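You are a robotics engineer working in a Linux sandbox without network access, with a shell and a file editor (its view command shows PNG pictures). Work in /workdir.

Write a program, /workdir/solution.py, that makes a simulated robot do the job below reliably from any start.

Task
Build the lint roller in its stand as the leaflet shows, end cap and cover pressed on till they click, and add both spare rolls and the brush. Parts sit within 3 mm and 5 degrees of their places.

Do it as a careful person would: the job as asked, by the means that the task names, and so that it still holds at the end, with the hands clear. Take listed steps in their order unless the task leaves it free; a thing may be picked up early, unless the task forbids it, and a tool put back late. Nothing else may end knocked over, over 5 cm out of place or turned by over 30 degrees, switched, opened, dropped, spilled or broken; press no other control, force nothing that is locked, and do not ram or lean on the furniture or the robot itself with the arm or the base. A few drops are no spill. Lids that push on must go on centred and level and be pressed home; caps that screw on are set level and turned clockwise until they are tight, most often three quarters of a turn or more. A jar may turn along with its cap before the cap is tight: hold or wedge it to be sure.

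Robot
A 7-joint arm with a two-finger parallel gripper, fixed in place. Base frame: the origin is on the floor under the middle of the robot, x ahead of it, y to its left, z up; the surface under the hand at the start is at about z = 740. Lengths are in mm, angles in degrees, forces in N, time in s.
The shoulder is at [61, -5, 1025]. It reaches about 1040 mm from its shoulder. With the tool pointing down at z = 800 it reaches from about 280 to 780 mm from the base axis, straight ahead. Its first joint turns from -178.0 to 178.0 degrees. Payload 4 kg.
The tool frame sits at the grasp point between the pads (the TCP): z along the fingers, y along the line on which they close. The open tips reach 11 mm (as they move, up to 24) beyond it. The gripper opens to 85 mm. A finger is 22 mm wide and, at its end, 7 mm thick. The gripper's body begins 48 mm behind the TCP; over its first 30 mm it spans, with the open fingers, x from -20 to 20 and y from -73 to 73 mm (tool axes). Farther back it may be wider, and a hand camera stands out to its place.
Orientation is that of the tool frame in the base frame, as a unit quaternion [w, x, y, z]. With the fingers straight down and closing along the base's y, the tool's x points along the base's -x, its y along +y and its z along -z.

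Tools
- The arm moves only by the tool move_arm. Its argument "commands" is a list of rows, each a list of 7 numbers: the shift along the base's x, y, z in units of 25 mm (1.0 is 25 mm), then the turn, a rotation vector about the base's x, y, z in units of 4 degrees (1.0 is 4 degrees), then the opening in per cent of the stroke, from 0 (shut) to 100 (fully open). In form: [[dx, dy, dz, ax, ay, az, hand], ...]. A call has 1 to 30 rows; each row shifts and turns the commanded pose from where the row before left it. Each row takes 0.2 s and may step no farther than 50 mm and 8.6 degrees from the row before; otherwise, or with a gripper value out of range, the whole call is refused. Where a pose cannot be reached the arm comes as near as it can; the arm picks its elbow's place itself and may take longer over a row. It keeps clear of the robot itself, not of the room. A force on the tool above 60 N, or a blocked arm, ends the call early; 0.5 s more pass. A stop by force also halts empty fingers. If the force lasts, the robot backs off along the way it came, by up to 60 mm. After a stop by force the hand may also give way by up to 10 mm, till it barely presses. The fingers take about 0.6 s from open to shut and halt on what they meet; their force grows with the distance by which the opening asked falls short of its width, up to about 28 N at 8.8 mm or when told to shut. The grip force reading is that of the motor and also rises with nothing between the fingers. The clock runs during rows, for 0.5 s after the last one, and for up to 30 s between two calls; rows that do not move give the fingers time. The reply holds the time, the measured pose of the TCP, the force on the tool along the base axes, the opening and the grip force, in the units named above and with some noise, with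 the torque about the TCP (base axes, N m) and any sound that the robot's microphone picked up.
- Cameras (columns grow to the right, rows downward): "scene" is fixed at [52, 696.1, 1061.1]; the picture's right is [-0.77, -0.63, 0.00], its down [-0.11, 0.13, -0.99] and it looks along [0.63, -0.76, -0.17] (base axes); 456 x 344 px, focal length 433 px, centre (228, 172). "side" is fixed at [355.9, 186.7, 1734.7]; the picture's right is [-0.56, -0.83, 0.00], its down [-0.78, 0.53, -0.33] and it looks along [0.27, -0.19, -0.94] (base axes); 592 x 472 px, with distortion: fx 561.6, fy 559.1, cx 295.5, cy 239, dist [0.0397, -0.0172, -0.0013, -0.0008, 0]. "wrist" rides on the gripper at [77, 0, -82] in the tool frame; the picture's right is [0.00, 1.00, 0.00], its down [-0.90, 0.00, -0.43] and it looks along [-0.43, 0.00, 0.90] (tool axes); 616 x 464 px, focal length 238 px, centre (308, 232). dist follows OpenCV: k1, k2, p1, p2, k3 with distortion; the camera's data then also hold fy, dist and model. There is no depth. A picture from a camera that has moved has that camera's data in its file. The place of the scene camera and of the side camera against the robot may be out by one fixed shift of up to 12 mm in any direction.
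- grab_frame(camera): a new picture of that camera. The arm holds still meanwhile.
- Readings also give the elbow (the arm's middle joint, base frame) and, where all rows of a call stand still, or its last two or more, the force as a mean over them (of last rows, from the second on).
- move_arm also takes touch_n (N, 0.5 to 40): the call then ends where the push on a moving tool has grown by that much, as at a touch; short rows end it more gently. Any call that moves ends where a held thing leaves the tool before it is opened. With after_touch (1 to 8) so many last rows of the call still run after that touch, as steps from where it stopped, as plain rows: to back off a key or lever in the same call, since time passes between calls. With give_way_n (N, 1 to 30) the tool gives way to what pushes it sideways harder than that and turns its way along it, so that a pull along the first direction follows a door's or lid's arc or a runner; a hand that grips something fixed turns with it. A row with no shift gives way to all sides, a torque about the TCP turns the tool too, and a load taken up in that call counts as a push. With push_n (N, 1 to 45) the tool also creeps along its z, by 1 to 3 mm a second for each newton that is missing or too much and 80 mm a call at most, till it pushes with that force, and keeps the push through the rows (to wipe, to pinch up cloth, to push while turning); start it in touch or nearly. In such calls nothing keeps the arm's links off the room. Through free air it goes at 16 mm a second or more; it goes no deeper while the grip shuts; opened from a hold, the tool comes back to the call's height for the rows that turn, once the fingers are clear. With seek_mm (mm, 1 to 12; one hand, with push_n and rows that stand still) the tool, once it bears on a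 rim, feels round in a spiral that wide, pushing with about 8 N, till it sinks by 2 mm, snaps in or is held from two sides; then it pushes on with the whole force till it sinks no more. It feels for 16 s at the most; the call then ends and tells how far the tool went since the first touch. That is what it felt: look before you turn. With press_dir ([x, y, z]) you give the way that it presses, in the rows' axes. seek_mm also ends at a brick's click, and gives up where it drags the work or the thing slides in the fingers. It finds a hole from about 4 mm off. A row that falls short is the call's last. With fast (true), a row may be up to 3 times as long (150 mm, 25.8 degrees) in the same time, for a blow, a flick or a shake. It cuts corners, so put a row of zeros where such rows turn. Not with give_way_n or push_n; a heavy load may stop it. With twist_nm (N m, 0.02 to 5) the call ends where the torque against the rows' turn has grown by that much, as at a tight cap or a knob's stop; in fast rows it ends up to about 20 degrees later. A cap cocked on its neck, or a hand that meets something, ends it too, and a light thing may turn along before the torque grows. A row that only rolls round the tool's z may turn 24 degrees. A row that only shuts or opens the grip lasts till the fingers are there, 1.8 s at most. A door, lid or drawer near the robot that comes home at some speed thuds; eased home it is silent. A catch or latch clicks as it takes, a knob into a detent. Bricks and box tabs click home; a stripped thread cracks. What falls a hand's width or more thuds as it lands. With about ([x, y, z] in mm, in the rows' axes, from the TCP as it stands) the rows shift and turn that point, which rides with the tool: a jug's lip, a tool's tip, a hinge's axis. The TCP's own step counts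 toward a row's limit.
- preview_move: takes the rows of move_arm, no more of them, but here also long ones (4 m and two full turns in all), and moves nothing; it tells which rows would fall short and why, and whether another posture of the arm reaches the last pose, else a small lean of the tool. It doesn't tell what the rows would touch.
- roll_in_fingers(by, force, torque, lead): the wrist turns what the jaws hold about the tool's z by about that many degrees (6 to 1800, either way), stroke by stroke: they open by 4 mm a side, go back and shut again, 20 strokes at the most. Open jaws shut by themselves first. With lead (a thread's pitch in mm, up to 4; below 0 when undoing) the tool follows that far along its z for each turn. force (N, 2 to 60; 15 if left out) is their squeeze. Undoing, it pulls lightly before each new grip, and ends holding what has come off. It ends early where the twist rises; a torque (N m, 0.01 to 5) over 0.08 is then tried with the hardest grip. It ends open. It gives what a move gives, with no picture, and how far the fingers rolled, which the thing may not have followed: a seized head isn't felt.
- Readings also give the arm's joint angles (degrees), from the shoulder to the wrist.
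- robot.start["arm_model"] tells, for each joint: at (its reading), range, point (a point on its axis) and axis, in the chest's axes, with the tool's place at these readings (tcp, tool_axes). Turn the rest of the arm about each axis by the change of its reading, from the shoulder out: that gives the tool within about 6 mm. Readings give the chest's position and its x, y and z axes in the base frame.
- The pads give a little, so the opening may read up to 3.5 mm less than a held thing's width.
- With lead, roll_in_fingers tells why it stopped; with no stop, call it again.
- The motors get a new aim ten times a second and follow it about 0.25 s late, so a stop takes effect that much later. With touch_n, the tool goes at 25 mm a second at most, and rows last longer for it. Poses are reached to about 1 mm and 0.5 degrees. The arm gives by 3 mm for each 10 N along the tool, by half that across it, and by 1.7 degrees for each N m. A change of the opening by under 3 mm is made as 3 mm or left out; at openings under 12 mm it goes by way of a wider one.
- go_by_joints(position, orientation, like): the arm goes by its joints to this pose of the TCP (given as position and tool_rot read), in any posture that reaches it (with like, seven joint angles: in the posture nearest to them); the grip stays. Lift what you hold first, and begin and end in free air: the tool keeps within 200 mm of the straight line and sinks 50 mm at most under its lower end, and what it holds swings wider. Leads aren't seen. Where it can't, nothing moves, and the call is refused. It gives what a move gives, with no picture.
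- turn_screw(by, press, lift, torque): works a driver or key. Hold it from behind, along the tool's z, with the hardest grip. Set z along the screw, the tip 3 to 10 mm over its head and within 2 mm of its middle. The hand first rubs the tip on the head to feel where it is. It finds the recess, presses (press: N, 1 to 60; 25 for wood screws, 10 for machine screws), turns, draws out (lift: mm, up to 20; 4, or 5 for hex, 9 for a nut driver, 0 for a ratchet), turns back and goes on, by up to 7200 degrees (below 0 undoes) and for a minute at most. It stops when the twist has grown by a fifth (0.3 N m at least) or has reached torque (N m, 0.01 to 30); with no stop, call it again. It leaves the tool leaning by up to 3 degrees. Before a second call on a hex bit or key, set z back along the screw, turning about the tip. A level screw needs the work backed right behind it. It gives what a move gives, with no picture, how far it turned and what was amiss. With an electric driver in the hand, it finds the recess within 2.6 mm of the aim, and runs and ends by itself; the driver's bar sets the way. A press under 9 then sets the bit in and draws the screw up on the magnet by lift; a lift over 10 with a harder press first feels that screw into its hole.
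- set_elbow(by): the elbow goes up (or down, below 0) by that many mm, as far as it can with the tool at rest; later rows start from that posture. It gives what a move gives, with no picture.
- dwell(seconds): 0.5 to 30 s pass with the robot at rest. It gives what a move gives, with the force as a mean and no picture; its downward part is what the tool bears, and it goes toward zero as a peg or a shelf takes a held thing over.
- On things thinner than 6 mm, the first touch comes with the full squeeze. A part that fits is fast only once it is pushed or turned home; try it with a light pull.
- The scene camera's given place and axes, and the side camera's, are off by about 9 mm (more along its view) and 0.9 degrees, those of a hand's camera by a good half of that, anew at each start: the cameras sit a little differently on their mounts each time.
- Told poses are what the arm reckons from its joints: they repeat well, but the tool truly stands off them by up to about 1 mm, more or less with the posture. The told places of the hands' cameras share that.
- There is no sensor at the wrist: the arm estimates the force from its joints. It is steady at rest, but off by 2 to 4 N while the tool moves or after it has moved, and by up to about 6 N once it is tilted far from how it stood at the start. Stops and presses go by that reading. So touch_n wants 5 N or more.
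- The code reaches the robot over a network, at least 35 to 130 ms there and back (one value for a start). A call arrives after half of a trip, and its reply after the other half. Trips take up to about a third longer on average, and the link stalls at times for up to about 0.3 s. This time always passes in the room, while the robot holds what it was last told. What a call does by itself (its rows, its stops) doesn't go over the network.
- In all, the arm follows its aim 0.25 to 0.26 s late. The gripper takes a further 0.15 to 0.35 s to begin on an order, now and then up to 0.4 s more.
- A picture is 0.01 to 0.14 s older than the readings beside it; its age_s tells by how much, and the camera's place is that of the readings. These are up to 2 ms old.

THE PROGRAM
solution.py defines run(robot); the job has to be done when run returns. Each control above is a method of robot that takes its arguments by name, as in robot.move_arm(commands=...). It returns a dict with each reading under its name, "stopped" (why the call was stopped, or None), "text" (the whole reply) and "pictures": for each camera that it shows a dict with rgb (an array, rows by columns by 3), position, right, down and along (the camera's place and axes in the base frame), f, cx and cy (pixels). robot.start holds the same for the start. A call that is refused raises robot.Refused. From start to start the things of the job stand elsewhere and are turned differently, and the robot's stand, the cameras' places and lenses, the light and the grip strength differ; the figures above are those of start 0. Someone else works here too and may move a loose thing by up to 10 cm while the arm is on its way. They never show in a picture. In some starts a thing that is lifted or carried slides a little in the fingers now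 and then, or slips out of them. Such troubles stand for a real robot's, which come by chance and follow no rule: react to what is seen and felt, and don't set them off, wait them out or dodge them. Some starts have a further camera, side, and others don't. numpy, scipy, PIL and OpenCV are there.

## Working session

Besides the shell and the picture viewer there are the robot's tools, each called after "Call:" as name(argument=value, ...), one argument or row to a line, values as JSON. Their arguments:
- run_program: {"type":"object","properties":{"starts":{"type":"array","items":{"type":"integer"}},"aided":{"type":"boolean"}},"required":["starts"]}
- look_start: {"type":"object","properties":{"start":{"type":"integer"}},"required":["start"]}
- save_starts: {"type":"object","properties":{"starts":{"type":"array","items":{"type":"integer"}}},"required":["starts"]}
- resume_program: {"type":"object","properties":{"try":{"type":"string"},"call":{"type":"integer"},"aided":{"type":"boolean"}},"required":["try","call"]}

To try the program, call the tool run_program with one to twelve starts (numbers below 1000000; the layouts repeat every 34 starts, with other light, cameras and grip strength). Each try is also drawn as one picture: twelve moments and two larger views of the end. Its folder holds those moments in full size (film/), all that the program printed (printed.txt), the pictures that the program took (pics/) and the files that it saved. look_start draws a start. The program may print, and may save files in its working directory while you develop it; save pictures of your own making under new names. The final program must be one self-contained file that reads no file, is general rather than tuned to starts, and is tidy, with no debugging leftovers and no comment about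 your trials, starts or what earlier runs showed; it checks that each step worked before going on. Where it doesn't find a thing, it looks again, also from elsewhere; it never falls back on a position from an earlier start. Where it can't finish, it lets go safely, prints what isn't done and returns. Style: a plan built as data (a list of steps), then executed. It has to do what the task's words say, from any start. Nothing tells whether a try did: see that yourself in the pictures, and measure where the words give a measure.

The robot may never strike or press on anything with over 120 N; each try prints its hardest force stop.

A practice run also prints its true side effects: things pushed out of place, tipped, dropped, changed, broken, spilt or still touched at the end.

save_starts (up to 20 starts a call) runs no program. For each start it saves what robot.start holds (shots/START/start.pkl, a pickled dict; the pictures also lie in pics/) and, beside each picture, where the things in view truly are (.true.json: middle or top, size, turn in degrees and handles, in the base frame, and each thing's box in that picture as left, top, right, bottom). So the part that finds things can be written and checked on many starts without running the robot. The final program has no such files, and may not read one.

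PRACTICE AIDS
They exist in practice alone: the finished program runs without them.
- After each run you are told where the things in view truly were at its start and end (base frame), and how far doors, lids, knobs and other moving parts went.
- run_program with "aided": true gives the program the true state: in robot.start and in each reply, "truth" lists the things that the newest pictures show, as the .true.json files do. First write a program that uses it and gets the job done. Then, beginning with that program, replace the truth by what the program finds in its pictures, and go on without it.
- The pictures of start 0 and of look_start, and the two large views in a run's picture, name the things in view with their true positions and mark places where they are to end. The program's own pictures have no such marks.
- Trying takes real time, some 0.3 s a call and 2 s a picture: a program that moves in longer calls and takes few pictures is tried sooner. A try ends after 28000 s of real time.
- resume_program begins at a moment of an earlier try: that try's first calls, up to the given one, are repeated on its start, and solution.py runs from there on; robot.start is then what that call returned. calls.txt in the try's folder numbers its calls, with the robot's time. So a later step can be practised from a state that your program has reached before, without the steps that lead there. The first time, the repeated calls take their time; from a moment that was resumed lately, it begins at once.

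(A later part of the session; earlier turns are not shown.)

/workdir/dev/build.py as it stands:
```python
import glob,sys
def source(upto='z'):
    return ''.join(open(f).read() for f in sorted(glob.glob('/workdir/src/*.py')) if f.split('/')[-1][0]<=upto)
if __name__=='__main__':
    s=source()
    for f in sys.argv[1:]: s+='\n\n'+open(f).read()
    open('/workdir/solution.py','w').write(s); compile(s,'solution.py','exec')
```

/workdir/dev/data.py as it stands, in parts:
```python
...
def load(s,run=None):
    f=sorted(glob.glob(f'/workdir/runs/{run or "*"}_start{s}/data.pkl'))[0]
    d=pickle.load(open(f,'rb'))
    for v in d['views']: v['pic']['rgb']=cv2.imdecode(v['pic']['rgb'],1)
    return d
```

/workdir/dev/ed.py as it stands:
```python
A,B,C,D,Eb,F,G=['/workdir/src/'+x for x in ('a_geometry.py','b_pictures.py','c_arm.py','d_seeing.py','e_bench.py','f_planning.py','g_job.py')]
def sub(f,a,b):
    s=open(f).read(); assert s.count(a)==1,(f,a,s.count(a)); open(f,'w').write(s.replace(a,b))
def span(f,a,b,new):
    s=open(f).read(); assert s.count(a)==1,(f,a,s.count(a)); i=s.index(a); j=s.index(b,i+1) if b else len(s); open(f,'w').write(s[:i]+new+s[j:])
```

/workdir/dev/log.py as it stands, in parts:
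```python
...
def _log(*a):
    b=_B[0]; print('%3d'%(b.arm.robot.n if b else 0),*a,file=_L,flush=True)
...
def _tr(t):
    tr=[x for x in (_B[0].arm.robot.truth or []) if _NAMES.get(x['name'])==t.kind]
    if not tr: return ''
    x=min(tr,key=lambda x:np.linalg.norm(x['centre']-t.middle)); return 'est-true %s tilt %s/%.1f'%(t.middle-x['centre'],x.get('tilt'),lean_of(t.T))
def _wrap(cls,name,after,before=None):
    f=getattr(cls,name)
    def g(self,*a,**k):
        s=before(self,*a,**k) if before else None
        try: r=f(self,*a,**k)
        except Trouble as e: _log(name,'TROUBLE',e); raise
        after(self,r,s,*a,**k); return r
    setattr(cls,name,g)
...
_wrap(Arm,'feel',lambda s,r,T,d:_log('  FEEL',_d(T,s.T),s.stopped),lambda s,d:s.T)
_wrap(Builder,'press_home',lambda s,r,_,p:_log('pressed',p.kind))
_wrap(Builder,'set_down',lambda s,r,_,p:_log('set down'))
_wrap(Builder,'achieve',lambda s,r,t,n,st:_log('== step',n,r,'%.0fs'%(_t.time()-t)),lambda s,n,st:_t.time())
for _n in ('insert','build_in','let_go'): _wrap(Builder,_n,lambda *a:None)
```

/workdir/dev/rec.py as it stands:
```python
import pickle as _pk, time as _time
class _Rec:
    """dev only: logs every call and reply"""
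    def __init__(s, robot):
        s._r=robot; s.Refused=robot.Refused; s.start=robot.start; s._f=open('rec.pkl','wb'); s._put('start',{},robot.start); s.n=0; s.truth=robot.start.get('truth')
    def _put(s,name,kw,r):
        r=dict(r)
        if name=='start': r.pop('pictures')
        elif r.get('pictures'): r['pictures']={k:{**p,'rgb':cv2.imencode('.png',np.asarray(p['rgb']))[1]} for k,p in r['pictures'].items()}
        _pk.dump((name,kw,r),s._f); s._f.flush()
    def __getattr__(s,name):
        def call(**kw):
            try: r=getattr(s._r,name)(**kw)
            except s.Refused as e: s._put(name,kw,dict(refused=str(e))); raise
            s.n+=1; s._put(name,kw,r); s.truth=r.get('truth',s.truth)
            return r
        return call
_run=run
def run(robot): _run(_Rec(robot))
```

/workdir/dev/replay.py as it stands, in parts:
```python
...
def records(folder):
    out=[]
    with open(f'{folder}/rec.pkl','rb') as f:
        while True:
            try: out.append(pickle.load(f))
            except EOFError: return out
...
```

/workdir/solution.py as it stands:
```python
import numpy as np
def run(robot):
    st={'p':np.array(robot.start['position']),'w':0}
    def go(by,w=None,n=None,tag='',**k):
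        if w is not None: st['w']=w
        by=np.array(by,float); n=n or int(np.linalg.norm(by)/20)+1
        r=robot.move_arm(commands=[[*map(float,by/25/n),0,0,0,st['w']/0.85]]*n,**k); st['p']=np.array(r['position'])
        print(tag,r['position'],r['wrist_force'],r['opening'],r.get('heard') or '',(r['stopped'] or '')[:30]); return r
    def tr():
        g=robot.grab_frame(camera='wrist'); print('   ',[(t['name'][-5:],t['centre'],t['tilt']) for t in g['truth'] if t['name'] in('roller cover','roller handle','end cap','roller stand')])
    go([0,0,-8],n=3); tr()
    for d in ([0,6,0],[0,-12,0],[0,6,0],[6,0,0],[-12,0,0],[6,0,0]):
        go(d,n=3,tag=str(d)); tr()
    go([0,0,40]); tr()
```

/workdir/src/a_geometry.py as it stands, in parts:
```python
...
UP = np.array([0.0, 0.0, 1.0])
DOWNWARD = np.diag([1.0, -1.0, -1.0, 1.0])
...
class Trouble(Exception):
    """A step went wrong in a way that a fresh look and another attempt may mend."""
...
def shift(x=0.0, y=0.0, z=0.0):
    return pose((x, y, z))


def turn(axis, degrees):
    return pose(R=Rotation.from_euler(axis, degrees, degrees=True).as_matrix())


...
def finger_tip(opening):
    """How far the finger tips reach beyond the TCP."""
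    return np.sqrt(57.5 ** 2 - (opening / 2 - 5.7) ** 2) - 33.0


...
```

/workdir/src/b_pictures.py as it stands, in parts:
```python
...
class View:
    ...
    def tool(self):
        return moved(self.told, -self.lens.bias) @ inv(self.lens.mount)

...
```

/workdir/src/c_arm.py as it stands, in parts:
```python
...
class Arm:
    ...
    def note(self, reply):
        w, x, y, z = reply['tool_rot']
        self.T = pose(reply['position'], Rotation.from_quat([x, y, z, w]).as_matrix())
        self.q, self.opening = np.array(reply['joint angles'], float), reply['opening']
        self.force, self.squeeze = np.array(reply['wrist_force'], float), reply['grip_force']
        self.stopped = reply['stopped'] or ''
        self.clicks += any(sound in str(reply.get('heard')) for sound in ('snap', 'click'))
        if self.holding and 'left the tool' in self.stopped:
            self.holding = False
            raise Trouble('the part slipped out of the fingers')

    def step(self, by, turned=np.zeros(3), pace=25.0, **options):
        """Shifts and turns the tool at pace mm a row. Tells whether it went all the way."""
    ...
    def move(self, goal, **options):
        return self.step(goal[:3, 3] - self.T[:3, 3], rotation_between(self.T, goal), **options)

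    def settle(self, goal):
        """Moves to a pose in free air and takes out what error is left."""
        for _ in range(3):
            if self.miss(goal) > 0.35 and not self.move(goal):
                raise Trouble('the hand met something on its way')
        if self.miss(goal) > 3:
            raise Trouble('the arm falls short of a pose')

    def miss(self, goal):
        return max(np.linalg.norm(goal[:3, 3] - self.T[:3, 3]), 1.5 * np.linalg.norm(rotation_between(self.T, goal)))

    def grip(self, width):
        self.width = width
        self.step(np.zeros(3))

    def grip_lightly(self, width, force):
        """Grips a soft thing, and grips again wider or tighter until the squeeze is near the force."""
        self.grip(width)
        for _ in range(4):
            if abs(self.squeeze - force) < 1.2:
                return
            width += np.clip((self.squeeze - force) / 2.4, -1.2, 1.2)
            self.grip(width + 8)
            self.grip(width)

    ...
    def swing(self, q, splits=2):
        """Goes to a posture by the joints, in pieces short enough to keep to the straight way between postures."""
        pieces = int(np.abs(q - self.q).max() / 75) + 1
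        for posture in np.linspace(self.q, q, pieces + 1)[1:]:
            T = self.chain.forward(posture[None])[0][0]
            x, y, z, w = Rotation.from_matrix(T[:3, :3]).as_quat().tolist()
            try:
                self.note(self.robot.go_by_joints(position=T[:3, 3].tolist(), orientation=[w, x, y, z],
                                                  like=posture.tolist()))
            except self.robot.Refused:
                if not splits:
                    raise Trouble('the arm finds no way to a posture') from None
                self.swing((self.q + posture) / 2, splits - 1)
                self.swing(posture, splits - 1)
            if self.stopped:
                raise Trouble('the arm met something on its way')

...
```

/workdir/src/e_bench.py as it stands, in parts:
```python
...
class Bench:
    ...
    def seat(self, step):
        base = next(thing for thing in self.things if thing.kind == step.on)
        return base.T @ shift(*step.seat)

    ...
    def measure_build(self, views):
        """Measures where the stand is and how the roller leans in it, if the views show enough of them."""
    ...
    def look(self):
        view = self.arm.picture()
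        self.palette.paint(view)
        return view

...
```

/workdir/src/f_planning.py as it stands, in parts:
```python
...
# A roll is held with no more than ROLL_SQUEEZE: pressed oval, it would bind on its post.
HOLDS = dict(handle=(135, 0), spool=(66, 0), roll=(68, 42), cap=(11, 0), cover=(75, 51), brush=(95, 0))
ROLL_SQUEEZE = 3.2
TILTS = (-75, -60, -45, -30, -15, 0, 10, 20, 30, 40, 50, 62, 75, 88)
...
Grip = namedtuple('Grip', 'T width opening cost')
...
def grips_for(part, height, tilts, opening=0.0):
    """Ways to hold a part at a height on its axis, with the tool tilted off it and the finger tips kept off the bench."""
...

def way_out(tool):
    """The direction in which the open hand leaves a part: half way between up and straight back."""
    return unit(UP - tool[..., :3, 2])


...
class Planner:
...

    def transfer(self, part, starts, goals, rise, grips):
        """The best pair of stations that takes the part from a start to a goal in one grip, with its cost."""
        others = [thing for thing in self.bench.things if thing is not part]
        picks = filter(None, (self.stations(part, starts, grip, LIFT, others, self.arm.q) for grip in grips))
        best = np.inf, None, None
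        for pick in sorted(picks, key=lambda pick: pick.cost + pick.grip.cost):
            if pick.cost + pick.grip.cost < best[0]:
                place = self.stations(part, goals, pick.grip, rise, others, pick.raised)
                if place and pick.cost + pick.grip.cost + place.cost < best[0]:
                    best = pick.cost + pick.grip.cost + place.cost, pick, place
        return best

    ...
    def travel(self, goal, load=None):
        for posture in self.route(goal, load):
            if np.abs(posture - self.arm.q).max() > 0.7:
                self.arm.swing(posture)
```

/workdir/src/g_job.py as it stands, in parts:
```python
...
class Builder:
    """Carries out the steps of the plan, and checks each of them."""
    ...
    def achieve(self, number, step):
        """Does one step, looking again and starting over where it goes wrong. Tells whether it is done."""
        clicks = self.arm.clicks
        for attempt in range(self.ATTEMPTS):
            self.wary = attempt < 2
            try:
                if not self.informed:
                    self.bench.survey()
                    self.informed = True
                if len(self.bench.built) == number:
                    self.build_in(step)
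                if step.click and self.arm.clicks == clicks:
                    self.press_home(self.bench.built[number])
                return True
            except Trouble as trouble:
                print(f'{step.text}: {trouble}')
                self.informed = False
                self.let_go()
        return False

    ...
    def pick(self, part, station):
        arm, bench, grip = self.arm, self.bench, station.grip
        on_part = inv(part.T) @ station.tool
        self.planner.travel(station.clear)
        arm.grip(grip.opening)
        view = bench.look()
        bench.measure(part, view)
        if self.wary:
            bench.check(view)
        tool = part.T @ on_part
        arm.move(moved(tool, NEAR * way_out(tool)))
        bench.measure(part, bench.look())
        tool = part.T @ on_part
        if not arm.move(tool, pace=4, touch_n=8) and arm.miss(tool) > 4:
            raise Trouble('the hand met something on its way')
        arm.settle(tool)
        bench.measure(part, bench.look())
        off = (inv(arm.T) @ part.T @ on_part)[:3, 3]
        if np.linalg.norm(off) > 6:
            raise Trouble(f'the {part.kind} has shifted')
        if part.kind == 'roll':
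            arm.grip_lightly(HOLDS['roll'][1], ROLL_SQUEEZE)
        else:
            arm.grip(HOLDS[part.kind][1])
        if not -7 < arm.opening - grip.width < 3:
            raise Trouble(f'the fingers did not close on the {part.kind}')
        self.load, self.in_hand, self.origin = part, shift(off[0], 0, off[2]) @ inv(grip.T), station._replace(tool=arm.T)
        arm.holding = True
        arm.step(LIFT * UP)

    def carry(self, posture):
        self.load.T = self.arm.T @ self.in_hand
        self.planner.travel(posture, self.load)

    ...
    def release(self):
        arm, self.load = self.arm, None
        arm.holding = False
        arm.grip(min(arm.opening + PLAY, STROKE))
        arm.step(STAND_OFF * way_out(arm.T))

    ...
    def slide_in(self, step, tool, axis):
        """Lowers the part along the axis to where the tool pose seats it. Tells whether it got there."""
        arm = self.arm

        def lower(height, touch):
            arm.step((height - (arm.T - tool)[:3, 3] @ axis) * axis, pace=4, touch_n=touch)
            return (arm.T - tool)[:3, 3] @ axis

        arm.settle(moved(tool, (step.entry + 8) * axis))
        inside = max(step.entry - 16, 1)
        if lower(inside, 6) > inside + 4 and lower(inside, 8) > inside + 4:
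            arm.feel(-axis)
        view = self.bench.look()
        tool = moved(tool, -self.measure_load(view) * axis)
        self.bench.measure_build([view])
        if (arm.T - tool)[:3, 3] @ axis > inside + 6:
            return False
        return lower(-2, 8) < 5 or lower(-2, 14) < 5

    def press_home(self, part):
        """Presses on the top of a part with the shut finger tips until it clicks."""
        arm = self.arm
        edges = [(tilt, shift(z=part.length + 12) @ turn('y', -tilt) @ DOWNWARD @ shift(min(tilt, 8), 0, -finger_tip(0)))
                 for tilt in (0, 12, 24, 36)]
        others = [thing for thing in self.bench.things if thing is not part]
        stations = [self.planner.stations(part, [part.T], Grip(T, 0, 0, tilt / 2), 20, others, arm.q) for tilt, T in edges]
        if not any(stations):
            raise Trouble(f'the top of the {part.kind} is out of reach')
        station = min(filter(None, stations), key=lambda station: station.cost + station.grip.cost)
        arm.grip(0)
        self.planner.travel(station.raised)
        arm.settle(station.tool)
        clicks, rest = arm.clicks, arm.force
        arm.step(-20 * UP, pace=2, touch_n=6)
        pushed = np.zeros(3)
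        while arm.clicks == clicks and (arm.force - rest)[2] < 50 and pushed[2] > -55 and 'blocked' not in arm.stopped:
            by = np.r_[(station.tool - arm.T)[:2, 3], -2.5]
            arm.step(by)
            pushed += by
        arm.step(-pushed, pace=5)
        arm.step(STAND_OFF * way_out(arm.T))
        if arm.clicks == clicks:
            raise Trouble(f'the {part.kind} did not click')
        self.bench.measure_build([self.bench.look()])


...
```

```bash
cd /workdir/dev; python3 - <<'E'
import pickle,numpy as np
np.set_printoptions(precision=1,suppress=True)
R=pickle.load(open('ml_a.pkl','rb'))+pickle.load(open('ml_b.pkl','rb'))
print(len(R),'time',np.mean([r[4] for r in R]))
by={}
for f,n,k,tilt,t,c in R:
    sc=[e+(0.08 if g is None else 0 if g==(0,0,0) else -0.15-0.003*np.linalg.norm(g)) for e,g,_,_ in c]
    near=int(np.argmax(sc[:2])); far=int(np.argmax(sc))
    cur=far if max(sc[:2])<0.65 else near
    by.setdefault(k,[]).append((c[near][0],np.linalg.norm(c[far][2])))
    if far!=near or np.linalg.norm(c[cur][2])>3.2:
        best=int(np.argmax([x[0] for x in c]))
        print(f,n,k,tilt,'near %.2f %s %.0f'%(c[near][0],c[near][2],c[near][3]),'| far %.2f %s %.0f'%(c[far][0],c[far][2],c[far][3]),'used' if cur==far else 'UNUSED','| best %.2f %s'%(c[best][0],c[best][2]))
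for k,v in by.items(): print(k,len(v),np.percentile(np.array(v)[:,0],[2,10,50])*100,np.percentile(np.array(v)[:,1],[50,90,100]))
E
```

```text
410 time 1.273366900188167
023_start47 163 cover 1 near 0.59 [-1.1  0.1 -3.3] 0 | far 0.59 [-1.1  0.1 -3.3] 0 used | best 0.62 [-0.5  1.1 -4. ]
023_start47 168 cover 1 near 0.54 [-0.9  0.3 -3.3] 1 | far 0.54 [-0.9  0.3 -3.3] 1 used | best 0.62 [-0.5  1.3 -3.9]
023_start49 89 handle 0 near 0.69 [ 0.5 -0.4  5. ] 0 | far 0.91 [-0.1 -0.3 -2.7] 3 UNUSED | best 0.92 [-0.2 -0.2 -2.9]
023_start49 94 handle 0 near 0.64 [ 0.  -0.7  5. ] 0 | far 0.93 [-0.5 -0.5  0.2] 0 UNUSED | best 0.93 [-0.5 -0.5  0.2]
023_start49 98 handle 0 near 0.63 [ 0.7 -0.1  4.8] 0 | far 0.95 [ 0.7 -0.1 -0.5] 5 UNUSED | best 0.95 [ 0.7 -0.1 -0.5]
023_start49 103 handle 1 near 0.64 [0.3 0.2 5.5] 0 | far 0.93 [-0.3  0.4  0.7] 0 UNUSED | best 0.93 [-0.3  0.4  0.7]
023_start49 107 handle 0 near 0.62 [0.4 0.2 5.4] 0 | far 0.95 [-0.2  0.3  0.6] 0 UNUSED | best 0.95 [-0.2  0.3  0.6]
023_start49 112 handle 1 near 0.64 [ 0.8 -0.5  4.8] 0 | far 0.94 [ 0.  -0.3  0. ] 0 UNUSED | best 0.94 [ 0.  -0.3  0. ]
023_start49 120 handle 0 near 0.72 [0.6 0.5 4.5] 0 | far 0.98 [-0.2  0.1 -0.3] 0 UNUSED | best 0.98 [-0.2  0.1 -0.3]
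023_start51 105 roll 8 near 0.33 [ 0.2 -0.5 -2.1] 0 | far 0.79 [-0.2 -0.5 -1.3] 9 used | best 0.79 [-0.2 -0.5 -1.3]
023_start51 207 roll 0 near 0.68 [-0.5 -2.4 -1.4] 1 | far 0.86 [-0.6 -0.6 -1.7] 1 UNUSED | best 0.86 [-0.6 -0.6 -1.7]
023_start58 166 cover 89 near 0.14 [-4.2 -0.8 -1.5] 90 | far 0.14 [-4.2 -0.8 -1.5] 90 used | best 0.33 [-9.4  2.1  3.8]
023_start58 289 brush 0 near 0.71 [-0.9  1.1 -3.6] 1 | far 0.88 [-0.9  1.8 -7.5] 1 UNUSED | best 0.88 [-0.9  1.8 -7.5]
023_start58 296 brush 1 near 0.58 [-1.3  0.6 -2.9] 1 | far 0.84 [-1.4 -0.1 -2.9] 3 UNUSED | best 0.84 [-1.4 -0.1 -2.9]
023_start62 172 cover 179 near 0.59 [0.6 0.2 0.4] 1 | far 0.81 [ 0.1 -0.7 -5.8] 1 used | best 0.81 [ 0.1 -0.7 -5.8]
023_start62 174 cover 179 near 0.44 [ 0.1  0.1 -5.8] 2 | far 0.61 [1.3 2.  1.1] 3 used | best 0.61 [1.3 2.  1.1]
023_start62 353 brush 0 near 0.68 [ 0.3  0.2 -0.2] 0 | far 0.94 [-0.8  0.2  0.9] 8 UNUSED | best 0.94 [-0.8  0.2  0.9]
023_start63 262 roll 1 near 0.53 [-0.9  0.9  0.1] 1 | far 0.73 [-0.9  1.7 -3.6] 0 used | best 0.73 [-0.9  1.7 -3.6]
023_start67 303 brush 0 near 0.59 [-0.2 -0.2 -2. ] 1 | far 0.77 [-0.2  1.5  2.9] 1 used | best 0.78 [-0.2 -1.8  8.7]
020_start47 210 roll 0 near 0.36 [ -0.5  -0.5 -16.9] 1 | far 0.36 [ -0.5  -0.5 -16.9] 1 used | best 0.62 [-0.1  0.3 -3.6]
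020_start47 236 roll 0 near 0.51 [ 0.6 -1.3 -7.6] 1 | far 0.51 [ 0.6 -1.3 -7.6] 1 used | best 0.70 [ 0.2 -0.8 -0.5]
020_start49 238 roll 0 near 0.47 [-1.1 -1.5 -6. ] 0 | far 0.47 [-1.1 -1.5 -6. ] 0 used | best 0.72 [-1.2 -1.4 -1.3]
020_start49 247 roll 2 near 0.27 [-0.3 -0.7 -9.8] 0 | far 0.95 [-0.4 -0.4  0.1] 1 used | best 0.95 [-0.4 -0.4  0.1]
020_start49 252 roll 0 near 0.87 [-1.4 -2.9 -1.6] 4 | far 0.87 [-1.4 -2.9 -1.6] 4 used | best 0.93 [-1.4 -0.2 -0.1]
020_start49 307 roll 1 near 0.52 [-0.2 -2.  -6.6] 2 | far 0.81 [ 0.  -2.8 -1.1] 2 used | best 0.81 [ 0.  -2.8 -1.1]
020_start49 315 roll 8 near 0.35 [ 0.1 -3.7 -7.6] 0 | far 0.83 [-0.3 -2.  -0.2] 7 used | best 0.83 [-0.3 -2.  -0.2]
020_start51 102 roll 2 near 0.15 [  5.5   0.2 -23.4] 1 | far 0.15 [  5.5   0.2 -23.4] 1 used | best 0.40 [ -1.1  -0.  -13. ]
020_start51 107 roll 5 near 0.30 [  0.4   0.6 -28. ] 1 | far 0.30 [  0.4   0.6 -28. ] 1 used | best 0.31 [ -2.1   0.4 -19.1]
020_start51 111 roll 1 near 0.24 [  1.1   0.9 -27.7] 4 | far 0.24 [  1.1   0.9 -27.7] 4 used | best 0.34 [  7.6   1.1 -19.1]
020_start51 116 roll 3 near 0.20 [  2.6   0.5 -26.6] 0 | far 0.20 [  2.6   0.5 -26.6] 0 used | best 0.32 [  6.8   0.7 -23.8]
020_start51 252 roll 0 near 0.30 [ -0.7  -0.6 -15.9] 2 | far 0.57 [-0.8  1.2 -6.5] 4 used | best 0.57 [-0.8  1.2 -6.5]
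020_start52 42 handle 0 near 0.49 [1.2 0.2 7.5] 1 | far 0.90 [ 0.3 -0.7 -2.2] 0 used | best 0.90 [ 0.3 -0.7 -2.2]
020_start54 241 roll 0 near 0.63 [-0.  -0.3 -4.4] 3 | far 0.88 [-0.1 -2.4 -0.6] 1 used | best 0.88 [-0.1 -2.4 -0.6]
020_start54 274 roll 2 near 0.47 [ 0.2  0.5 -5.6] 1 | far 0.73 [ 0.2  0.3 -0. ] 1 used | best 0.73 [ 0.2  0.3 -0. ]
020_start57 71 spool 1 near 0.47 [ 0.9 -0.   0.4] 0 | far 0.74 [ 1.2 -0.1 -0.3] 0 used | best 0.74 [ 1.2 -0.1 -0.3]
handle 55 [62.2 64.6 89.1] [1.3 1.8 2.7]
spool 48 [48.9 68.8 78.1] [1.2 1.8 2.3]
roll 158 [27.2 55.6 81.5] [ 1.5  2.7 28. ]
cap 48 [66.4 82.1 92.2] [1.2 2.2 2.8]
cover 57 [40.8 46.3 58.7] [1.8 2.8 5.8]
brush 44 [55.4 57.8 72.3] [1.8 2.8 7.8]
```

```bash
cd /workdir/dev; python3 - <<'E'
from replay import *
for f in sorted(glob.glob('/workdir/runs/01[3-9]_*')+glob.glob('/workdir/runs/02[03]_*')):
    try: recs=[r for r in records(f) if 'refused' not in r[2]]
    except Exception: continue
    for n,(name,kw,r) in enumerate(recs):
        if 'left the tool' in (r.get('stopped') or ''):
            prev=[x for x in recs[:n] if 'position' in x[2]][-1][2]
            print(f[-11:],n,name[:4],'op',prev['opening'],'->',r['opening'],'F',prev['grip_force'],'->',r['grip_force'],r.get('heard'), recs[n+1][2].get('heard'))
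E
```

```text
018_start28 195 move op 64.0 -> 42.9 F 0.1 -> 2.3 None None
018_start32 96 move op 43.5 -> 42.3 F 8.7 -> 4.6 None thud
/019_start6 154 go_b op 54.3 -> 50.7 F 20.1 -> 0.0 thud None
020_start52 156 move op 54.4 -> 51.2 F 18.0 -> 0.3 None None
020_start54 101 move op 42.5 -> 41.4 F 8.7 -> 7.8 None None
023_start47 84 move op 64.5 -> 42.5 F 0.1 -> 0.1 None None
023_start47 211 move op 44.0 -> 43.6 F 3.2 -> 2.3 None None
023_start49 42 move op 12.0 -> 0.0 F 31.9 -> 25.2 None None
023_start49 373 go_b op 43.1 -> 42.8 F 4.1 -> 3.1 None thud
023_start52 88 move op 44.4 -> 43.2 F 2.8 -> 0.0 None None
023_start52 198 move op 53.6 -> 50.4 F 18.1 -> 0.0 None None
023_start52 240 move op 53.2 -> 50.8 F 17.8 -> 0.1 None None
023_start52 353 go_b op 44.0 -> 41.6 F 3.5 -> 0.1 thud None
023_start52 403 move op 43.2 -> 43.2 F 2.0 -> 2.5 None None
023_start54 101 move op 43.3 -> 42.9 F 4.4 -> 3.2 None None
023_start54 227 move op 64.4 -> 43.3 F 0.1 -> 5.0 None None
023_start55 93 move op 52.4 -> 46.5 F 0.2 -> 0.0 None None
023_start55 277 move op 51.5 -> 44.0 F 0.0 -> 1.2 None None
023_start58 253 move op 64.4 -> 52.0 F 0.1 -> 1.4 None None
023_start60 84 move op 64.5 -> 44.0 F 0.0 -> 5.2 None None
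023_start62 250 move op 43.2 -> 42.0 F 2.6 -> 0.0 None None
023_start67 93 move op 42.3 -> 42.3 F 4.5 -> 4.2 None None
023_start67 221 move op 43.5 -> 43.2 F 2.4 -> 2.4 None None
```

```bash
cd /workdir/dev; python3 - <<'E'
from ed import *
sub(C,"""        if self.holding and 'left the tool' in self.stopped:
""","""        if self.holding and (self.squeeze < 0.6 or self.opening < 3):
""")
sub(C,"if abs(self.squeeze - force) < 1.2:","if abs(self.squeeze - force) < 0.9:")
sub(C,"""        for _ in range(4):
            if abs(self.squeeze""","""        for _ in range(5):
            if abs(self.squeeze""")
sub(C,"""            except self.robot.Refused:
                if not splits:""","""                if 'left the tool' in self.stopped and splits:
                    self.swing(posture, splits - 1)
            except self.robot.Refused:
                if not splits:""")
sub(F,"roll=(68, 42),","roll=(68, 42.6),")
sub(F,"ROLL_SQUEEZE = 3.2","ROLL_SQUEEZE = 2.9")
sub(F,"""    def transfer(self, part, starts""","""    def reach(self, part, grips):
        \"\"\"The best station for one of the grips on a part that stays in its seat.\"\"\"
        others = [thing for thing in self.bench.things if thing is not part]
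        stations = list(filter(None, (self.stations(part, [part.T], grip, 20, others, self.arm.q) for grip in grips)))
        if not stations:
            raise Trouble(f'the {part.kind} is out of reach in its seat')
        return min(stations, key=lambda station: station.cost + station.grip.cost)

    def transfer(self, part, starts""")
sub(F,"""def way_out(tool):""","""def presses_for(part):
    \"\"\"Ways to hold the shut finger tips just over the middle of a part's top.\"\"\"
    for tilt in (0, 12, 24, 36):
        T = shift(z=part.length + 12) @ turn('y', -tilt) @ DOWNWARD @ shift(min(tilt, 8), 0, -finger_tip(0))
        yield Grip(T, 0, 0, tilt / 2)


def way_out(tool):""")
sub(G,"""                if step.click and self.arm.clicks == clicks:
                    self.press_home(self.bench.built[number])
""","""                if step.click:
                    self.click_home(self.bench.built[number], clicks)
""")
sub(G,"""        return lower(-2, 8) < 5 or lower(-2, 14) < 5
""","""        return any(lower(-2, touch) < min(step.entry - 4, 8) for touch in (8, 14, 14))
""")
span(G,"    def press_home(self, part):","        arm.grip(0)\n","""    def click_home(self, part, clicks):
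        \"\"\"Works on a part in its seat until a further click has been heard.\"\"\"
        for action in (self.press, self.recentre, self.press):
            if self.arm.clicks == clicks:
                action(part)
        if self.arm.clicks == clicks:
            raise Trouble(f'the {part.kind} did not click')

    def recentre(self, part):
        \"\"\"Grips a part that sits off the middle of its catch, eases it up a little and sets it back.\"\"\"
        arm = self.arm
        station = self.planner.reach(part, grips_for(part, HOLDS[part.kind][0], TILTS))
        self.planner.travel(station.clear)
        arm.grip(station.grip.opening)
        self.reach_in(station.tool)
        arm.grip(HOLDS[part.kind][1])
        arm.step(5 * UP, pace=1)
        arm.step(-7 * UP, pace=2, touch_n=6)
        self.release()
        self.bench.measure_build([self.bench.look()])

    def press(self, part):
        \"\"\"Presses on the top of a part with the shut finger tips, ever harder until it clicks.\"\"\"
        arm = self.arm
        station = self.planner.reach(part, presses_for(part))
""")
sub(G,"""        if arm.clicks == clicks:
            raise Trouble(f'the {part.kind} did not click')
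        self.bench.measure_build""","""        self.bench.measure_build""")
sub(G,"""        tool = part.T @ on_part
        if not arm.move(tool, pace=4, touch_n=8) and arm.miss(tool) > 4:
            raise Trouble('the hand met something on its way')
        arm.settle(tool)
""","""        self.reach_in(part.T @ on_part)
""")
sub(G,"""    def carry(self, posture):""","""    def reach_in(self, tool):
        \"\"\"Brings the open fingers round a part, gently.\"\"\"
        if not self.arm.move(tool, pace=4, touch_n=8) and self.arm.miss(tool) > 4:
            raise Trouble('the hand met something on its way')
        self.arm.settle(tool)

    def carry(self, posture):""")
sub('/workdir/dev/log.py',"_wrap(Builder,'press_home',lambda s,r,_,p:_log('pressed',p.kind))","_wrap(Builder,'press',lambda s,r,_,p:_log('pressed',p.kind,'clicks',s.arm.clicks,_tr(p)))\n_wrap(Builder,'recentre',lambda s,r,_,p:_log('RECENTRE',p.kind,'clicks',s.arm.clicks,_tr(p)))")
sub('/workdir/dev/log.py',"('insert','build_in','let_go')","('insert','build_in','let_go','click_home')")
E
sed -i 's/TROUBLE\\|FEEL/TROUBLE\\|RECENTRE\\|FEEL/; s/ | grep -v "build_in TROUBLE\\|insert TROUBLE\\|pick TROUBLE"/ | awk '"'"'!s[$1]++'"'"'/' rep.sh; cat rep.sh; sed -n '/def swing/,/def picture/p' ../src/c_arm.py; sed -n '/def click_home/,$p' ../src/g_job.py
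```

```text
#!/bin/bash
# rep.sh RUN : troubles in the logs of a run
for d in /workdir/runs/$1_start*; do echo "--- ${d##*start}"; grep -h "TROUBLE\|RECENTRE\|FEEL\|set down\|False" $d/log.txt | awk '!s[$1]++' | cut -c1-130; done
    def swing(self, q, splits=2):
        """Goes to a posture by the joints, in pieces short enough to keep to the straight way between postures."""
        pieces = int(np.abs(q - self.q).max() / 75) + 1
        for posture in np.linspace(self.q, q, pieces + 1)[1:]:
            T = self.chain.forward(posture[None])[0][0]
            x, y, z, w = Rotation.from_matrix(T[:3, :3]).as_quat().tolist()
            try:
                self.note(self.robot.go_by_joints(position=T[:3, 3].tolist(), orientation=[w, x, y, z],
                                                  like=posture.tolist()))
                if 'left the tool' in self.stopped and splits:
                    self.swing(posture, splits - 1)
            except self.robot.Refused:
                if not splits:
                    raise Trouble('the arm finds no way to a posture') from None
                self.swing((self.q + posture) / 2, splits - 1)
                self.swing(posture, splits - 1)
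            if self.stopped:
                raise Trouble('the arm met something on its way')

    def picture(self):
    def click_home(self, part, clicks):
        """Works on a part in its seat until a further click has been heard."""
        for action in (self.press, self.recentre, self.press):
            if self.arm.clicks == clicks:
                action(part)
        if self.arm.clicks == clicks:
            raise Trouble(f'the {part.kind} did not click')

    def recentre(self, part):
        """Grips a part that sits off the middle of its catch, eases it up a little and sets it back."""
        arm = self.arm
        station = self.planner.reach(part, grips_for(part, HOLDS[part.kind][0], TILTS))
        self.planner.travel(station.clear)
        arm.grip(station.grip.opening)
        self.reach_in(station.tool)
        arm.grip(HOLDS[part.kind][1])
        arm.step(5 * UP, pace=1)
        arm.step(-7 * UP, pace=2, touch_n=6)
        self.release()
        self.bench.measure_build([self.bench.look()])

    def press(self, part):
        """Presses on the top of a part with the shut finger tips, ever harder until it clicks."""
        arm = self.arm
        station = self.planner.reach(part, presses_for(part))
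        arm.grip(0)
        self.planner.travel(station.raised)
        arm.settle(station.tool)
        clicks, rest = arm.clicks, arm.force
        arm.step(-20 * UP, pace=2, touch_n=6)
        pushed = np.zeros(3)
        while arm.clicks == clicks and (arm.force - rest)[2] < 50 and pushed[2] > -55 and 'blocked' not in arm.stopped:
            by = np.r_[(station.tool - arm.T)[:2, 3], -2.5]
            arm.step(by)
            pushed += by
        arm.step(-pushed, pace=5)
        arm.step(STAND_OFF * way_out(arm.T))
        self.bench.measure_build([self.bench.look()])


def run(robot):
    builder = Builder(robot)
    for number, step in enumerate(PLAN):
        if not builder.achieve(number, step):
            print('Not done:', '; '.join(step.text for step in PLAN[number:]))
            return
    print('The lint roller is built.')
```

```bash
cd /workdir; cat > dev/sab.py <<'E'
_si=Builder.slide_in
def _sab(self,step,tool,axis):
    ok=_si(self,step,tool,axis)
    if ok and step.kind=='cover':
        a=np.random.default_rng(int(abs(tool[0,3])*10)).uniform(0,2*np.pi); d=2.8*np.array([np.cos(a),np.sin(a),0])
        self.arm.step(5*UP); self.arm.step(d); self.arm.step(-6*UP,pace=2,touch_n=6); _log('SABOTAGE',d)
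    return ok
Builder.slide_in=_sab
E
python3 dev/build.py dev/log.py dev/sab.py dev/rec.py
```

```text
(no output)
```

Call:
run_program(
  starts=[68,69,70,71,73,75,77,78],
  aided=true,
)

```text
start 68: the program ran to its end; ended at 981 s after 798 calls; force stops 0; side effects: none; picture: runs/026_start68/film.png
truly, at the start (base frame, mm): roller stand middle [687.0, -50.0, 767.0], turned -80.0 degrees; roller handle middle [661.0, 377.0, 825.0], turned -159.0 degrees; spool middle [567.0, 105.0, 781.0], turned 145.0 degrees; sticky roll middle [571.0, -231.0, 780.0], turned -100.0 degrees; sticky roll middle [591.0, -309.0, 780.0], turned 3.0 degrees; sticky roll middle [576.0, 14.0, 780.0], turned -81.0 degrees; clothes brush middle [566.0, -166.0, 795.0], turned 100.0 degrees; end cap middle [794.0, 70.0, 748.0], turned -30.0 degrees; roller cover middle [642.0, 215.0, 767.0], turned 102.0 degrees
truly, at the end (base frame, mm): roller stand middle [687.0, -50.0, 767.0], turned -80.0 degrees; roller handle middle [671.0, 44.0, 839.0], turned 179.0 degrees; spool middle [672.0, 43.0, 873.0], turned 113.0 degrees; sticky roll middle [571.0, -231.0, 780.0], turned -100.0 degrees; sticky roll middle [673.0, 43.0, 872.0], turned 53.0 degrees; sticky roll middle [576.0, 14.0, 780.0], turned -81.0 degrees; clothes brush middle [566.0, -166.0, 795.0], turned 100.0 degrees; end cap middle [672.0, 44.0, 923.0], turned -7.0 degrees; roller cover middle [674.0, 43.0, 885.0], turned -97.0 degrees
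cover pressed over the roll: the cover did not click
cover pressed over the roll: the cover did not click
cover pressed over the roll: the cover did not click
cover pressed over the roll: the cover did not click
cover pressed over the roll: the cover did not click
cover pressed over the roll: the cover did not click
cover pressed over the roll: the cover did not click
Not done: cover pressed over the roll; spare roll onto the first peg; spare roll onto the second peg; brush head down into the slot

start 69: the program ran to its end; ended at 351 s after 267 calls; force stops 0; side effects: none; picture: runs/026_start69/film.png
truly, at the start (base frame, mm): roller stand middle [586.0, -28.0, 767.0], turned -87.0 degrees; roller handle middle [693.0, 89.0, 825.0], turned -161.0 degrees; spool middle [548.0, 171.0, 781.0], turned -19.0 degrees; sticky roll middle [537.0, -308.0, 780.0], turned -126.0 degrees; sticky roll middle [687.0, -56.0, 780.0], turned 11.0 degrees; sticky roll middle [727.0, -203.0, 780.0], turned 162.0 degrees; clothes brush middle [619.0, -283.0, 795.0], turned -165.0 degrees; end cap middle [748.0, 285.0, 748.0], turned 10.0 degrees; roller cover middle [576.0, 329.0, 767.0], turned 29.0 degrees; leaflet middle [881.0, -9.0, 873.0], turned -92.0 degrees; handle block middle [690.0, 200.0, 755.0], turned -90.0 degrees
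truly, at the end (base frame, mm): roller stand middle [586.0, -28.0, 767.0], turned -87.0 degrees; roller handle middle [581.0, 67.0, 839.0], turned -173.0 degrees; spool middle [582.0, 67.0, 873.0], turned -31.0 degrees; sticky roll middle [585.0, -6.0, 794.0], turned -107.0 degrees; sticky roll middle [582.0, 67.0, 872.0], turned 15.0 degrees; sticky roll middle [589.0, -71.0, 794.0], turned 106.0 degrees; clothes brush middle [592.0, -132.0, 809.0], turned -88.0 degrees; end cap middle [581.0, 67.0, 923.0], turned -17.0 degrees; roller cover middle [581.0, 67.0, 885.0], turned -133.0 degrees; leaflet middle [881.0, -9.0, 873.0], turned -92.0 degrees; handle block middle [690.0, 200.0, 755.0], turned -90.0 degrees
The lint roller is built.

start 70: the program ran to its end; ended at 415 s after 307 calls; force stops 0; side effects: none; picture: runs/026_start70/film.png
truly, at the start (base frame, mm): roller stand middle [645.0, -13.0, 767.0], turned -88.0 degrees; roller handle middle [545.0, 102.0, 825.0], turned 9.0 degrees; spool middle [549.0, 180.0, 781.0], turned -173.0 degrees; sticky roll middle [542.0, 5.0, 780.0], turned -29.0 degrees; sticky roll middle [532.0, -96.0, 780.0], turned 54.0 degrees; sticky roll middle [664.0, -231.0, 780.0], turned 58.0 degrees; clothes brush middle [501.0, -203.0, 795.0], turned -71.0 degrees; end cap middle [741.0, 60.0, 748.0], turned 26.0 degrees; roller cover middle [751.0, 313.0, 767.0], turned -138.0 degrees; handle block middle [690.0, 200.0, 755.0], turned -90.0 degrees
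truly, at the end (base frame, mm): roller stand middle [645.0, -13.0, 767.0], turned -88.0 degrees; roller handle middle [641.0, 82.0, 839.0], turned -5.0 degrees; spool middle [641.0, 82.0, 873.0], turned 176.0 degrees; sticky roll middle [644.0, 9.0, 794.0], turned -72.0 degrees; sticky roll middle [647.0, -55.0, 794.0], turned 115.0 degrees; sticky roll middle [641.0, 83.0, 872.0], turned 90.0 degrees; clothes brush middle [650.0, -117.0, 809.0], turned -88.0 degrees; end cap middle [641.0, 82.0, 923.0], turned 11.0 degrees; roller cover middle [641.0, 82.0, 885.0], turned 108.0 degrees; leaflet middle [886.0, -3.0, 873.0], turned -90.0 degrees; handle block middle [690.0, 200.0, 755.0], turned -90.0 degrees
spare roll onto the first peg: the roll is not where it was
The lint roller is built.

start 71: the program ran to its end; ended at 893 s after 716 calls; force stops 0; side effects: none; picture: runs/026_start71/film.png
truly, at the start (base frame, mm): roller stand middle [708.0, -211.0, 767.0], turned -99.0 degrees; roller handle middle [651.0, 92.0, 825.0], turned 57.0 degrees; spool middle [565.0, 31.0, 781.0], turned 109.0 degrees; sticky roll middle [530.0, -126.0, 780.0], turned -169.0 degrees; sticky roll middle [636.0, -398.0, 780.0], turned -7.0 degrees; sticky roll middle [600.0, -150.0, 780.0], turned 169.0 degrees; clothes brush middle [601.0, -238.0, 795.0], turned -53.0 degrees; end cap middle [626.0, -12.0, 748.0], turned 81.0 degrees; roller cover middle [738.0, 201.0, 767.0], turned 162.0 degrees
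truly, at the end (base frame, mm): roller stand middle [708.0, -211.0, 767.0], turned -99.0 degrees; roller handle middle [724.0, -117.0, 839.0], turned 32.0 degrees; spool middle [724.0, -117.0, 873.0], turned 101.0 degrees; sticky roll middle [530.0, -126.0, 780.0], turned -169.0 degrees; sticky roll middle [724.0, -117.0, 872.0], turned 15.0 degrees; sticky roll middle [600.0, -150.0, 780.0], turned 169.0 degrees; clothes brush middle [601.0, -238.0, 795.0], turned -53.0 degrees; end cap middle [724.0, -117.0, 923.0], turned 73.0 degrees; roller cover middle [1014.0, 128.0, 768.0], turned 170.0 degrees; leaflet middle [909.0, -88.0, 873.0], turned -88.0 degrees; handle block middle [740.0, 50.0, 755.0], turned -90.0 degrees
cover pressed over the roll: the part slipped out of the fingers
cover pressed over the roll: the cover did not click
cover pressed over the roll: the cover did not click
cover pressed over the roll: the cover did not click
cover pressed over the roll: the cover did not click
cover pressed over the roll: the cover did not click
cover pressed over the roll: the cover did not click
Not done: cover pressed over the roll; spare roll onto the first peg; spare roll onto the second peg; brush head down into the slot

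start 73: the program ran to its end; ended at 552 s after 419 calls; force stops 0; side effects: none; picture: runs/026_start73/film.png
truly, at the start (base frame, mm): roller stand middle [758.0, -36.0, 767.0], turned -91.0 degrees; roller handle middle [856.0, 306.0, 825.0], turned 102.0 degrees; spool middle [667.0, 348.0, 781.0], turned -180.0 degrees; sticky roll middle [848.0, -48.0, 780.0], turned 8.0 degrees; sticky roll middle [632.0, -125.0, 780.0], turned -74.0 degrees; sticky roll middle [813.0, -254.0, 780.0], turned 52.0 degrees; clothes brush middle [585.0, -38.0, 795.0], turned -57.0 degrees; end cap middle [704.0, 212.0, 748.0], turned -2.0 degrees; roller cover middle [626.0, 129.0, 767.0], turned 158.0 degrees; sock peg middle [627.0, 453.0, 779.0], turned -90.0 degrees; sock peg middle [683.0, 453.0, 779.0], turned -90.0 degrees; sock peg middle [627.0, 505.0, 779.0], turned -90.0 degrees; sock peg middle [683.0, 505.0, 779.0], turned -90.0 degrees; peg block middle [655.0, 505.0, 758.0], turned -90.0 degrees; handle block middle [790.0, 200.0, 755.0], turned -90.0 degrees; sock peg middle [627.0, 557.0, 779.0], turned -90.0 degrees
truly, at the end (base frame, mm): roller stand middle [758.0, -36.0, 767.0], turned -91.0 degrees; roller handle middle [760.0, 58.0, 839.0], turned 51.0 degrees; spool middle [760.0, 58.0, 873.0], turned 152.0 degrees; sticky roll middle [758.0, -15.0, 794.0], turned 55.0 degrees; sticky roll middle [757.0, -79.0, 794.0], turned -17.0 degrees; sticky roll middle [761.0, 58.0, 872.0], turned 62.0 degrees; clothes brush middle [755.0, -141.0, 809.0], turned -91.0 degrees; end cap middle [760.0, 58.0, 923.0], turned 22.0 degrees; roller cover middle [760.0, 58.0, 885.0], turned -121.0 degrees; leaflet middle [992.0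, -113.0, 873.0], turned -91.0 degrees; handle block middle [790.0, 200.0, 755.0], turned -90.0 degrees
end cap pressed onto the shaft: the part slipped out of the fingers
cover pressed over the roll: the cover did not click
The lint roller is built.

start 75: the program ran to its end; ended at 377 s after 264 calls; force stops 0; side effects: none; picture: runs/026_start75/film.png
truly, at the start (base frame, mm): roller stand middle [650.0, 40.0, 767.0], turned -90.0 degrees; roller handle middle [513.0, 38.0, 825.0], turned -20.0 degrees; spool middle [607.0, 273.0, 781.0], turned -60.0 degrees; sticky roll middle [546.0, -49.0, 780.0], turned 37.0 degrees; sticky roll middle [850.0, -159.0, 780.0], turned 100.0 degrees; sticky roll middle [731.0, -148.0, 780.0], turned -153.0 degrees; clothes brush middle [604.0, -258.0, 795.0], turned -65.0 degrees; end cap middle [551.0, 120.0, 748.0], turned -52.0 degrees; roller cover middle [674.0, 358.0, 767.0], turned -10.0 degrees; handle block middle [690.0, 250.0, 755.0], turned -90.0 degrees; leaflet middle [893.0, 107.0, 873.0], turned -90.0 degrees; sock peg middle [527.0, 503.0, 779.0], turned -90.0 degrees; sock peg middle [583.0, 503.0, 779.0], turned -90.0 degrees; airer post middle [700.0, 495.0, 847.0], turned -90.0 degrees
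truly, at the end (base frame, mm): roller stand middle [650.0, 40.0, 767.0], turned -90.0 degrees; roller handle middle [650.0, 135.0, 839.0], turned -6.0 degrees; spool middle [650.0, 136.0, 873.0], turned -73.0 degrees; sticky roll middle [650.0, 62.0, 794.0], turned 10.0 degrees; sticky roll middle [650.0, -3.0, 794.0], turned 163.0 degrees; sticky roll middle [650.0, 136.0, 872.0], turned -120.0 degrees; clothes brush middle [650.0, -64.0, 809.0], turned -91.0 degrees; end cap middle [650.0, 135.0, 923.0], turned -96.0 degrees; roller cover middle [650.0, 135.0, 885.0], turned -149.0 degrees; leaflet middle [893.0, 107.0, 873.0], turned -90.0 degrees; handle block middle [690.0, 250.0, 755.0], turned -90.0 degrees
The lint roller is built.

start 77: the program ran to its end; ended at 356 s after 265 calls; force stops 0; side effects: none; picture: runs/026_start77/film.png
truly, at the start (base frame, mm): roller stand middle [650.0, 40.0, 767.0], turned -90.0 degrees; roller handle middle [714.0, 359.0, 825.0], turned 11.0 degrees; spool middle [547.0, 79.0, 781.0], turned -20.0 degrees; sticky roll middle [557.0, 0.0, 780.0], turned 50.0 degrees; sticky roll middle [568.0, -168.0, 780.0], turned -80.0 degrees; sticky roll middle [681.0, -253.0, 780.0], turned -92.0 degrees; clothes brush middle [544.0, -84.0, 795.0], turned 56.0 degrees; end cap middle [752.0, 133.0, 748.0], turned 93.0 degrees; roller cover middle [595.0, 330.0, 767.0], turned 90.0 degrees
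truly, at the end (base frame, mm): roller stand middle [649.0, 40.0, 767.0], turned -91.0 degrees; roller handle middle [650.0, 135.0, 839.0], turned -5.0 degrees; spool middle [650.0, 134.0, 873.0], turned 12.0 degrees; sticky roll middle [648.0, -4.0, 794.0], turned 19.0 degrees; sticky roll middle [649.0, 61.0, 794.0], turned -100.0 degrees; sticky roll middle [650.0, 134.0, 872.0], turned -51.0 degrees; clothes brush middle [648.0, -65.0, 809.0], turned 89.0 degrees; end cap middle [650.0, 135.0, 923.0], turned 77.0 degrees; roller cover middle [650.0, 135.0, 885.0], turned -91.0 degrees; leaflet middle [892.0, 41.0, 873.0], turned -91.0 degrees; handle block middle [690.0, 250.0, 755.0], turned -90.0 degrees
The lint roller is built.

start 78: the program ran to its end; ended at 366 s after 279 calls; force stops 0; side effects: none; picture: runs/026_start78/film.png
truly, at the start (base frame, mm): roller stand middle [697.0, -103.0, 767.0], turned -87.0 degrees; roller handle middle [598.0, 252.0, 825.0], turned 101.0 degrees; spool middle [796.0, 59.0, 781.0], turned -35.0 degrees; sticky roll middle [566.0, -57.0, 780.0], turned -103.0 degrees; sticky roll middle [577.0, -330.0, 780.0], turned 154.0 degrees; sticky roll middle [796.0, -102.0, 780.0], turned -136.0 degrees; clothes brush middle [580.0, -123.0, 795.0], turned 132.0 degrees; end cap middle [541.0, 42.0, 748.0], turned 8.0 degrees; roller cover middle [708.0, 277.0, 767.0], turned -179.0 degrees
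truly, at the end (base frame, mm): roller stand middle [697.0, -103.0, 767.0], turned -87.0 degrees; roller handle middle [692.0, -8.0, 839.0], turned 76.0 degrees; spool middle [692.0, -8.0, 873.0], turned -31.0 degrees; sticky roll middle [696.0, -80.0, 794.0], turned -133.0 degrees; sticky roll middle [692.0, -8.0, 872.0], turned -175.0 degrees; sticky roll middle [699.0, -146.0, 794.0], turned 152.0 degrees; clothes brush middle [702.0, -207.0, 809.0], turned 93.0 degrees; end cap middle [692.0, -8.0, 923.0], turned 43.0 degrees; roller cover middle [692.0, -8.0, 885.0], turned -177.0 degrees; leaflet middle [944.0, -33.0, 873.0], turned -89.0 degrees; handle block middle [740.0, 150.0, 755.0], turned -90.0 degrees
The lint roller is built.
```

```bash
cd /workdir/dev; for s in 68 69 70 71 73 75 77 78; do echo "== $s"; grep -h "SABOTAGE\|RECENTRE\|pressed cover\|confirm cover\|TROUBLE" ../runs/026_start$s/log.txt | awk '!s[$1$2]++' | head -12 | cut -c1-110; done
```

```text
== 68
162 SABOTAGE [ 1.1  -2.57  0.  ]
165   confirm cover True m 0.65 0.32 0.51 est-true [-2.32  3.39 -2.16] tilt 0/0.5
194 pressed cover clicks 1 est-true [-2.66  0.66 -1.16] tilt 0/0.9
208 RECENTRE cover clicks 1 est-true [-2.07  0.43 -2.16] tilt 0/1.0
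235 pressed cover clicks 1 est-true [-2.49  0.47 -1.15] tilt 0/0.9
235 click_home TROUBLE the cover did not click
288 pressed cover clicks 1 est-true [-2.67  0.17 -1.1 ] tilt 0/0.8
302 RECENTRE cover clicks 1 est-true [-2.45  1.33 -1.09] tilt 0/0.6
328 pressed cover clicks 1 est-true [-3.11  1.11 -1.09] tilt 0/0.6
328 click_home TROUBLE the cover did not click
386 pressed cover clicks 1 est-true [-2.37  0.72 -1.04] tilt 0/0.8
399 RECENTRE cover clicks 1 est-true [-2.57  1.37 -1.03] tilt 0/0.6
== 69
175 SABOTAGE [-2.8  -0.14  0.  ]
178   confirm cover True m 0.63 0.24 0.57 est-true [ 1.82  0.26 -2.08] tilt 0/0.2
194 pressed cover clicks 2 est-true [ 0.65  0.01 -1.07] tilt 0/0.5
== 70
172 SABOTAGE [-0.16  2.8   0.  ]
175   confirm cover True m 0.65 0.15 0.45 est-true [-1.21 -2.58 -2.16] tilt 0/0.2
189 pressed cover clicks 2 est-true [ 0.01 -0.22 -1.16] tilt 0/0.2
194 measure TROUBLE the roll is not where it was
194 pick TROUBLE the roll is not where it was
194 build_in TROUBLE the roll is not where it was
== 71
157 insert TROUBLE the part slipped out of the fingers
157 build_in TROUBLE the part slipped out of the fingers
188   confirm cover True m 4.01 0.08 0.48 est-true [-290.18 -245.59  116.53] tilt 91/0.7
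213 pressed cover clicks 1 est-true [-290.52 -245.81  116.53] tilt 91/0.7
226 RECENTRE cover clicks 1 est-true [-290.3  -245.83  116.54] tilt 91/0.4
252 pressed cover clicks 1 est-true [-290.49 -245.58  116.55] tilt 91/0.5
252 click_home TROUBLE the cover did not click
307 pressed cover clicks 1 est-true [-290.45 -245.64  116.55] tilt 91/0.6
319 RECENTRE cover clicks 1 est-true [-290.29 -245.52  116.56] tilt 91/0.4
344 pressed cover clicks 1 est-true [-290.85 -245.77  116.56] tilt 91/0.5
344 click_home TROUBLE the cover did not click
400 pressed cover clicks 1 est-true [-290.61 -245.76  116.55] tilt 91/0.6
== 73
114 insert TROUBLE the part slipped out of the fingers
114 build_in TROUBLE the part slipped out of the fingers
210 SABOTAGE [ 1.86 -2.09  0.  ]
213   confirm cover True m 0.65 0.18 0.48 est-true [-1.43  1.9  -1.98] tilt 0/0.6
240 pressed cover clicks 1 est-true [-2.45  0.98 -0.96] tilt 0/0.5
253 RECENTRE cover clicks 1 est-true [-2.52  1.02 -1.95] tilt 0/0.3
278 pressed cover clicks 1 est-true [-2.43  1.24 -0.95] tilt 0/0.5
278 click_home TROUBLE the cover did not click
330 pressed cover clicks 1 est-true [-2.77  1.37 -0.92] tilt 0/0.5
344 RECENTRE cover clicks 2 est-true [ 0.43  0.24 -0.91] tilt 0/0.4
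== 75
168 SABOTAGE [-0.34 -2.78  0.  ]
171   confirm cover True m 0.64 0.22 0.56 est-true [-0.17 -0.66 -1.88] tilt 0/0.2
187 pressed cover clicks 2 est-true [-0.36  0.58 -0.88] tilt 0/0.3
== 77
168 SABOTAGE [-2.8   0.08  0.  ]
171   confirm cover True m 0.68 0.31 0.21 est-true [ 1.63 -1.   -2.11] tilt 0/0.7
190 pressed cover clicks 2 est-true [-0.49 -1.14 -1.11] tilt 0/0.5
== 78
166 SABOTAGE [1.49 2.37 0.  ]
169   confirm cover True m 0.68 0.15 0.70 est-true [-0.17  0.25 -1.68] tilt 0/0.1
188 pressed cover clicks 2 est-true [ 0.13  0.16 -0.67] tilt 0/0.2
```

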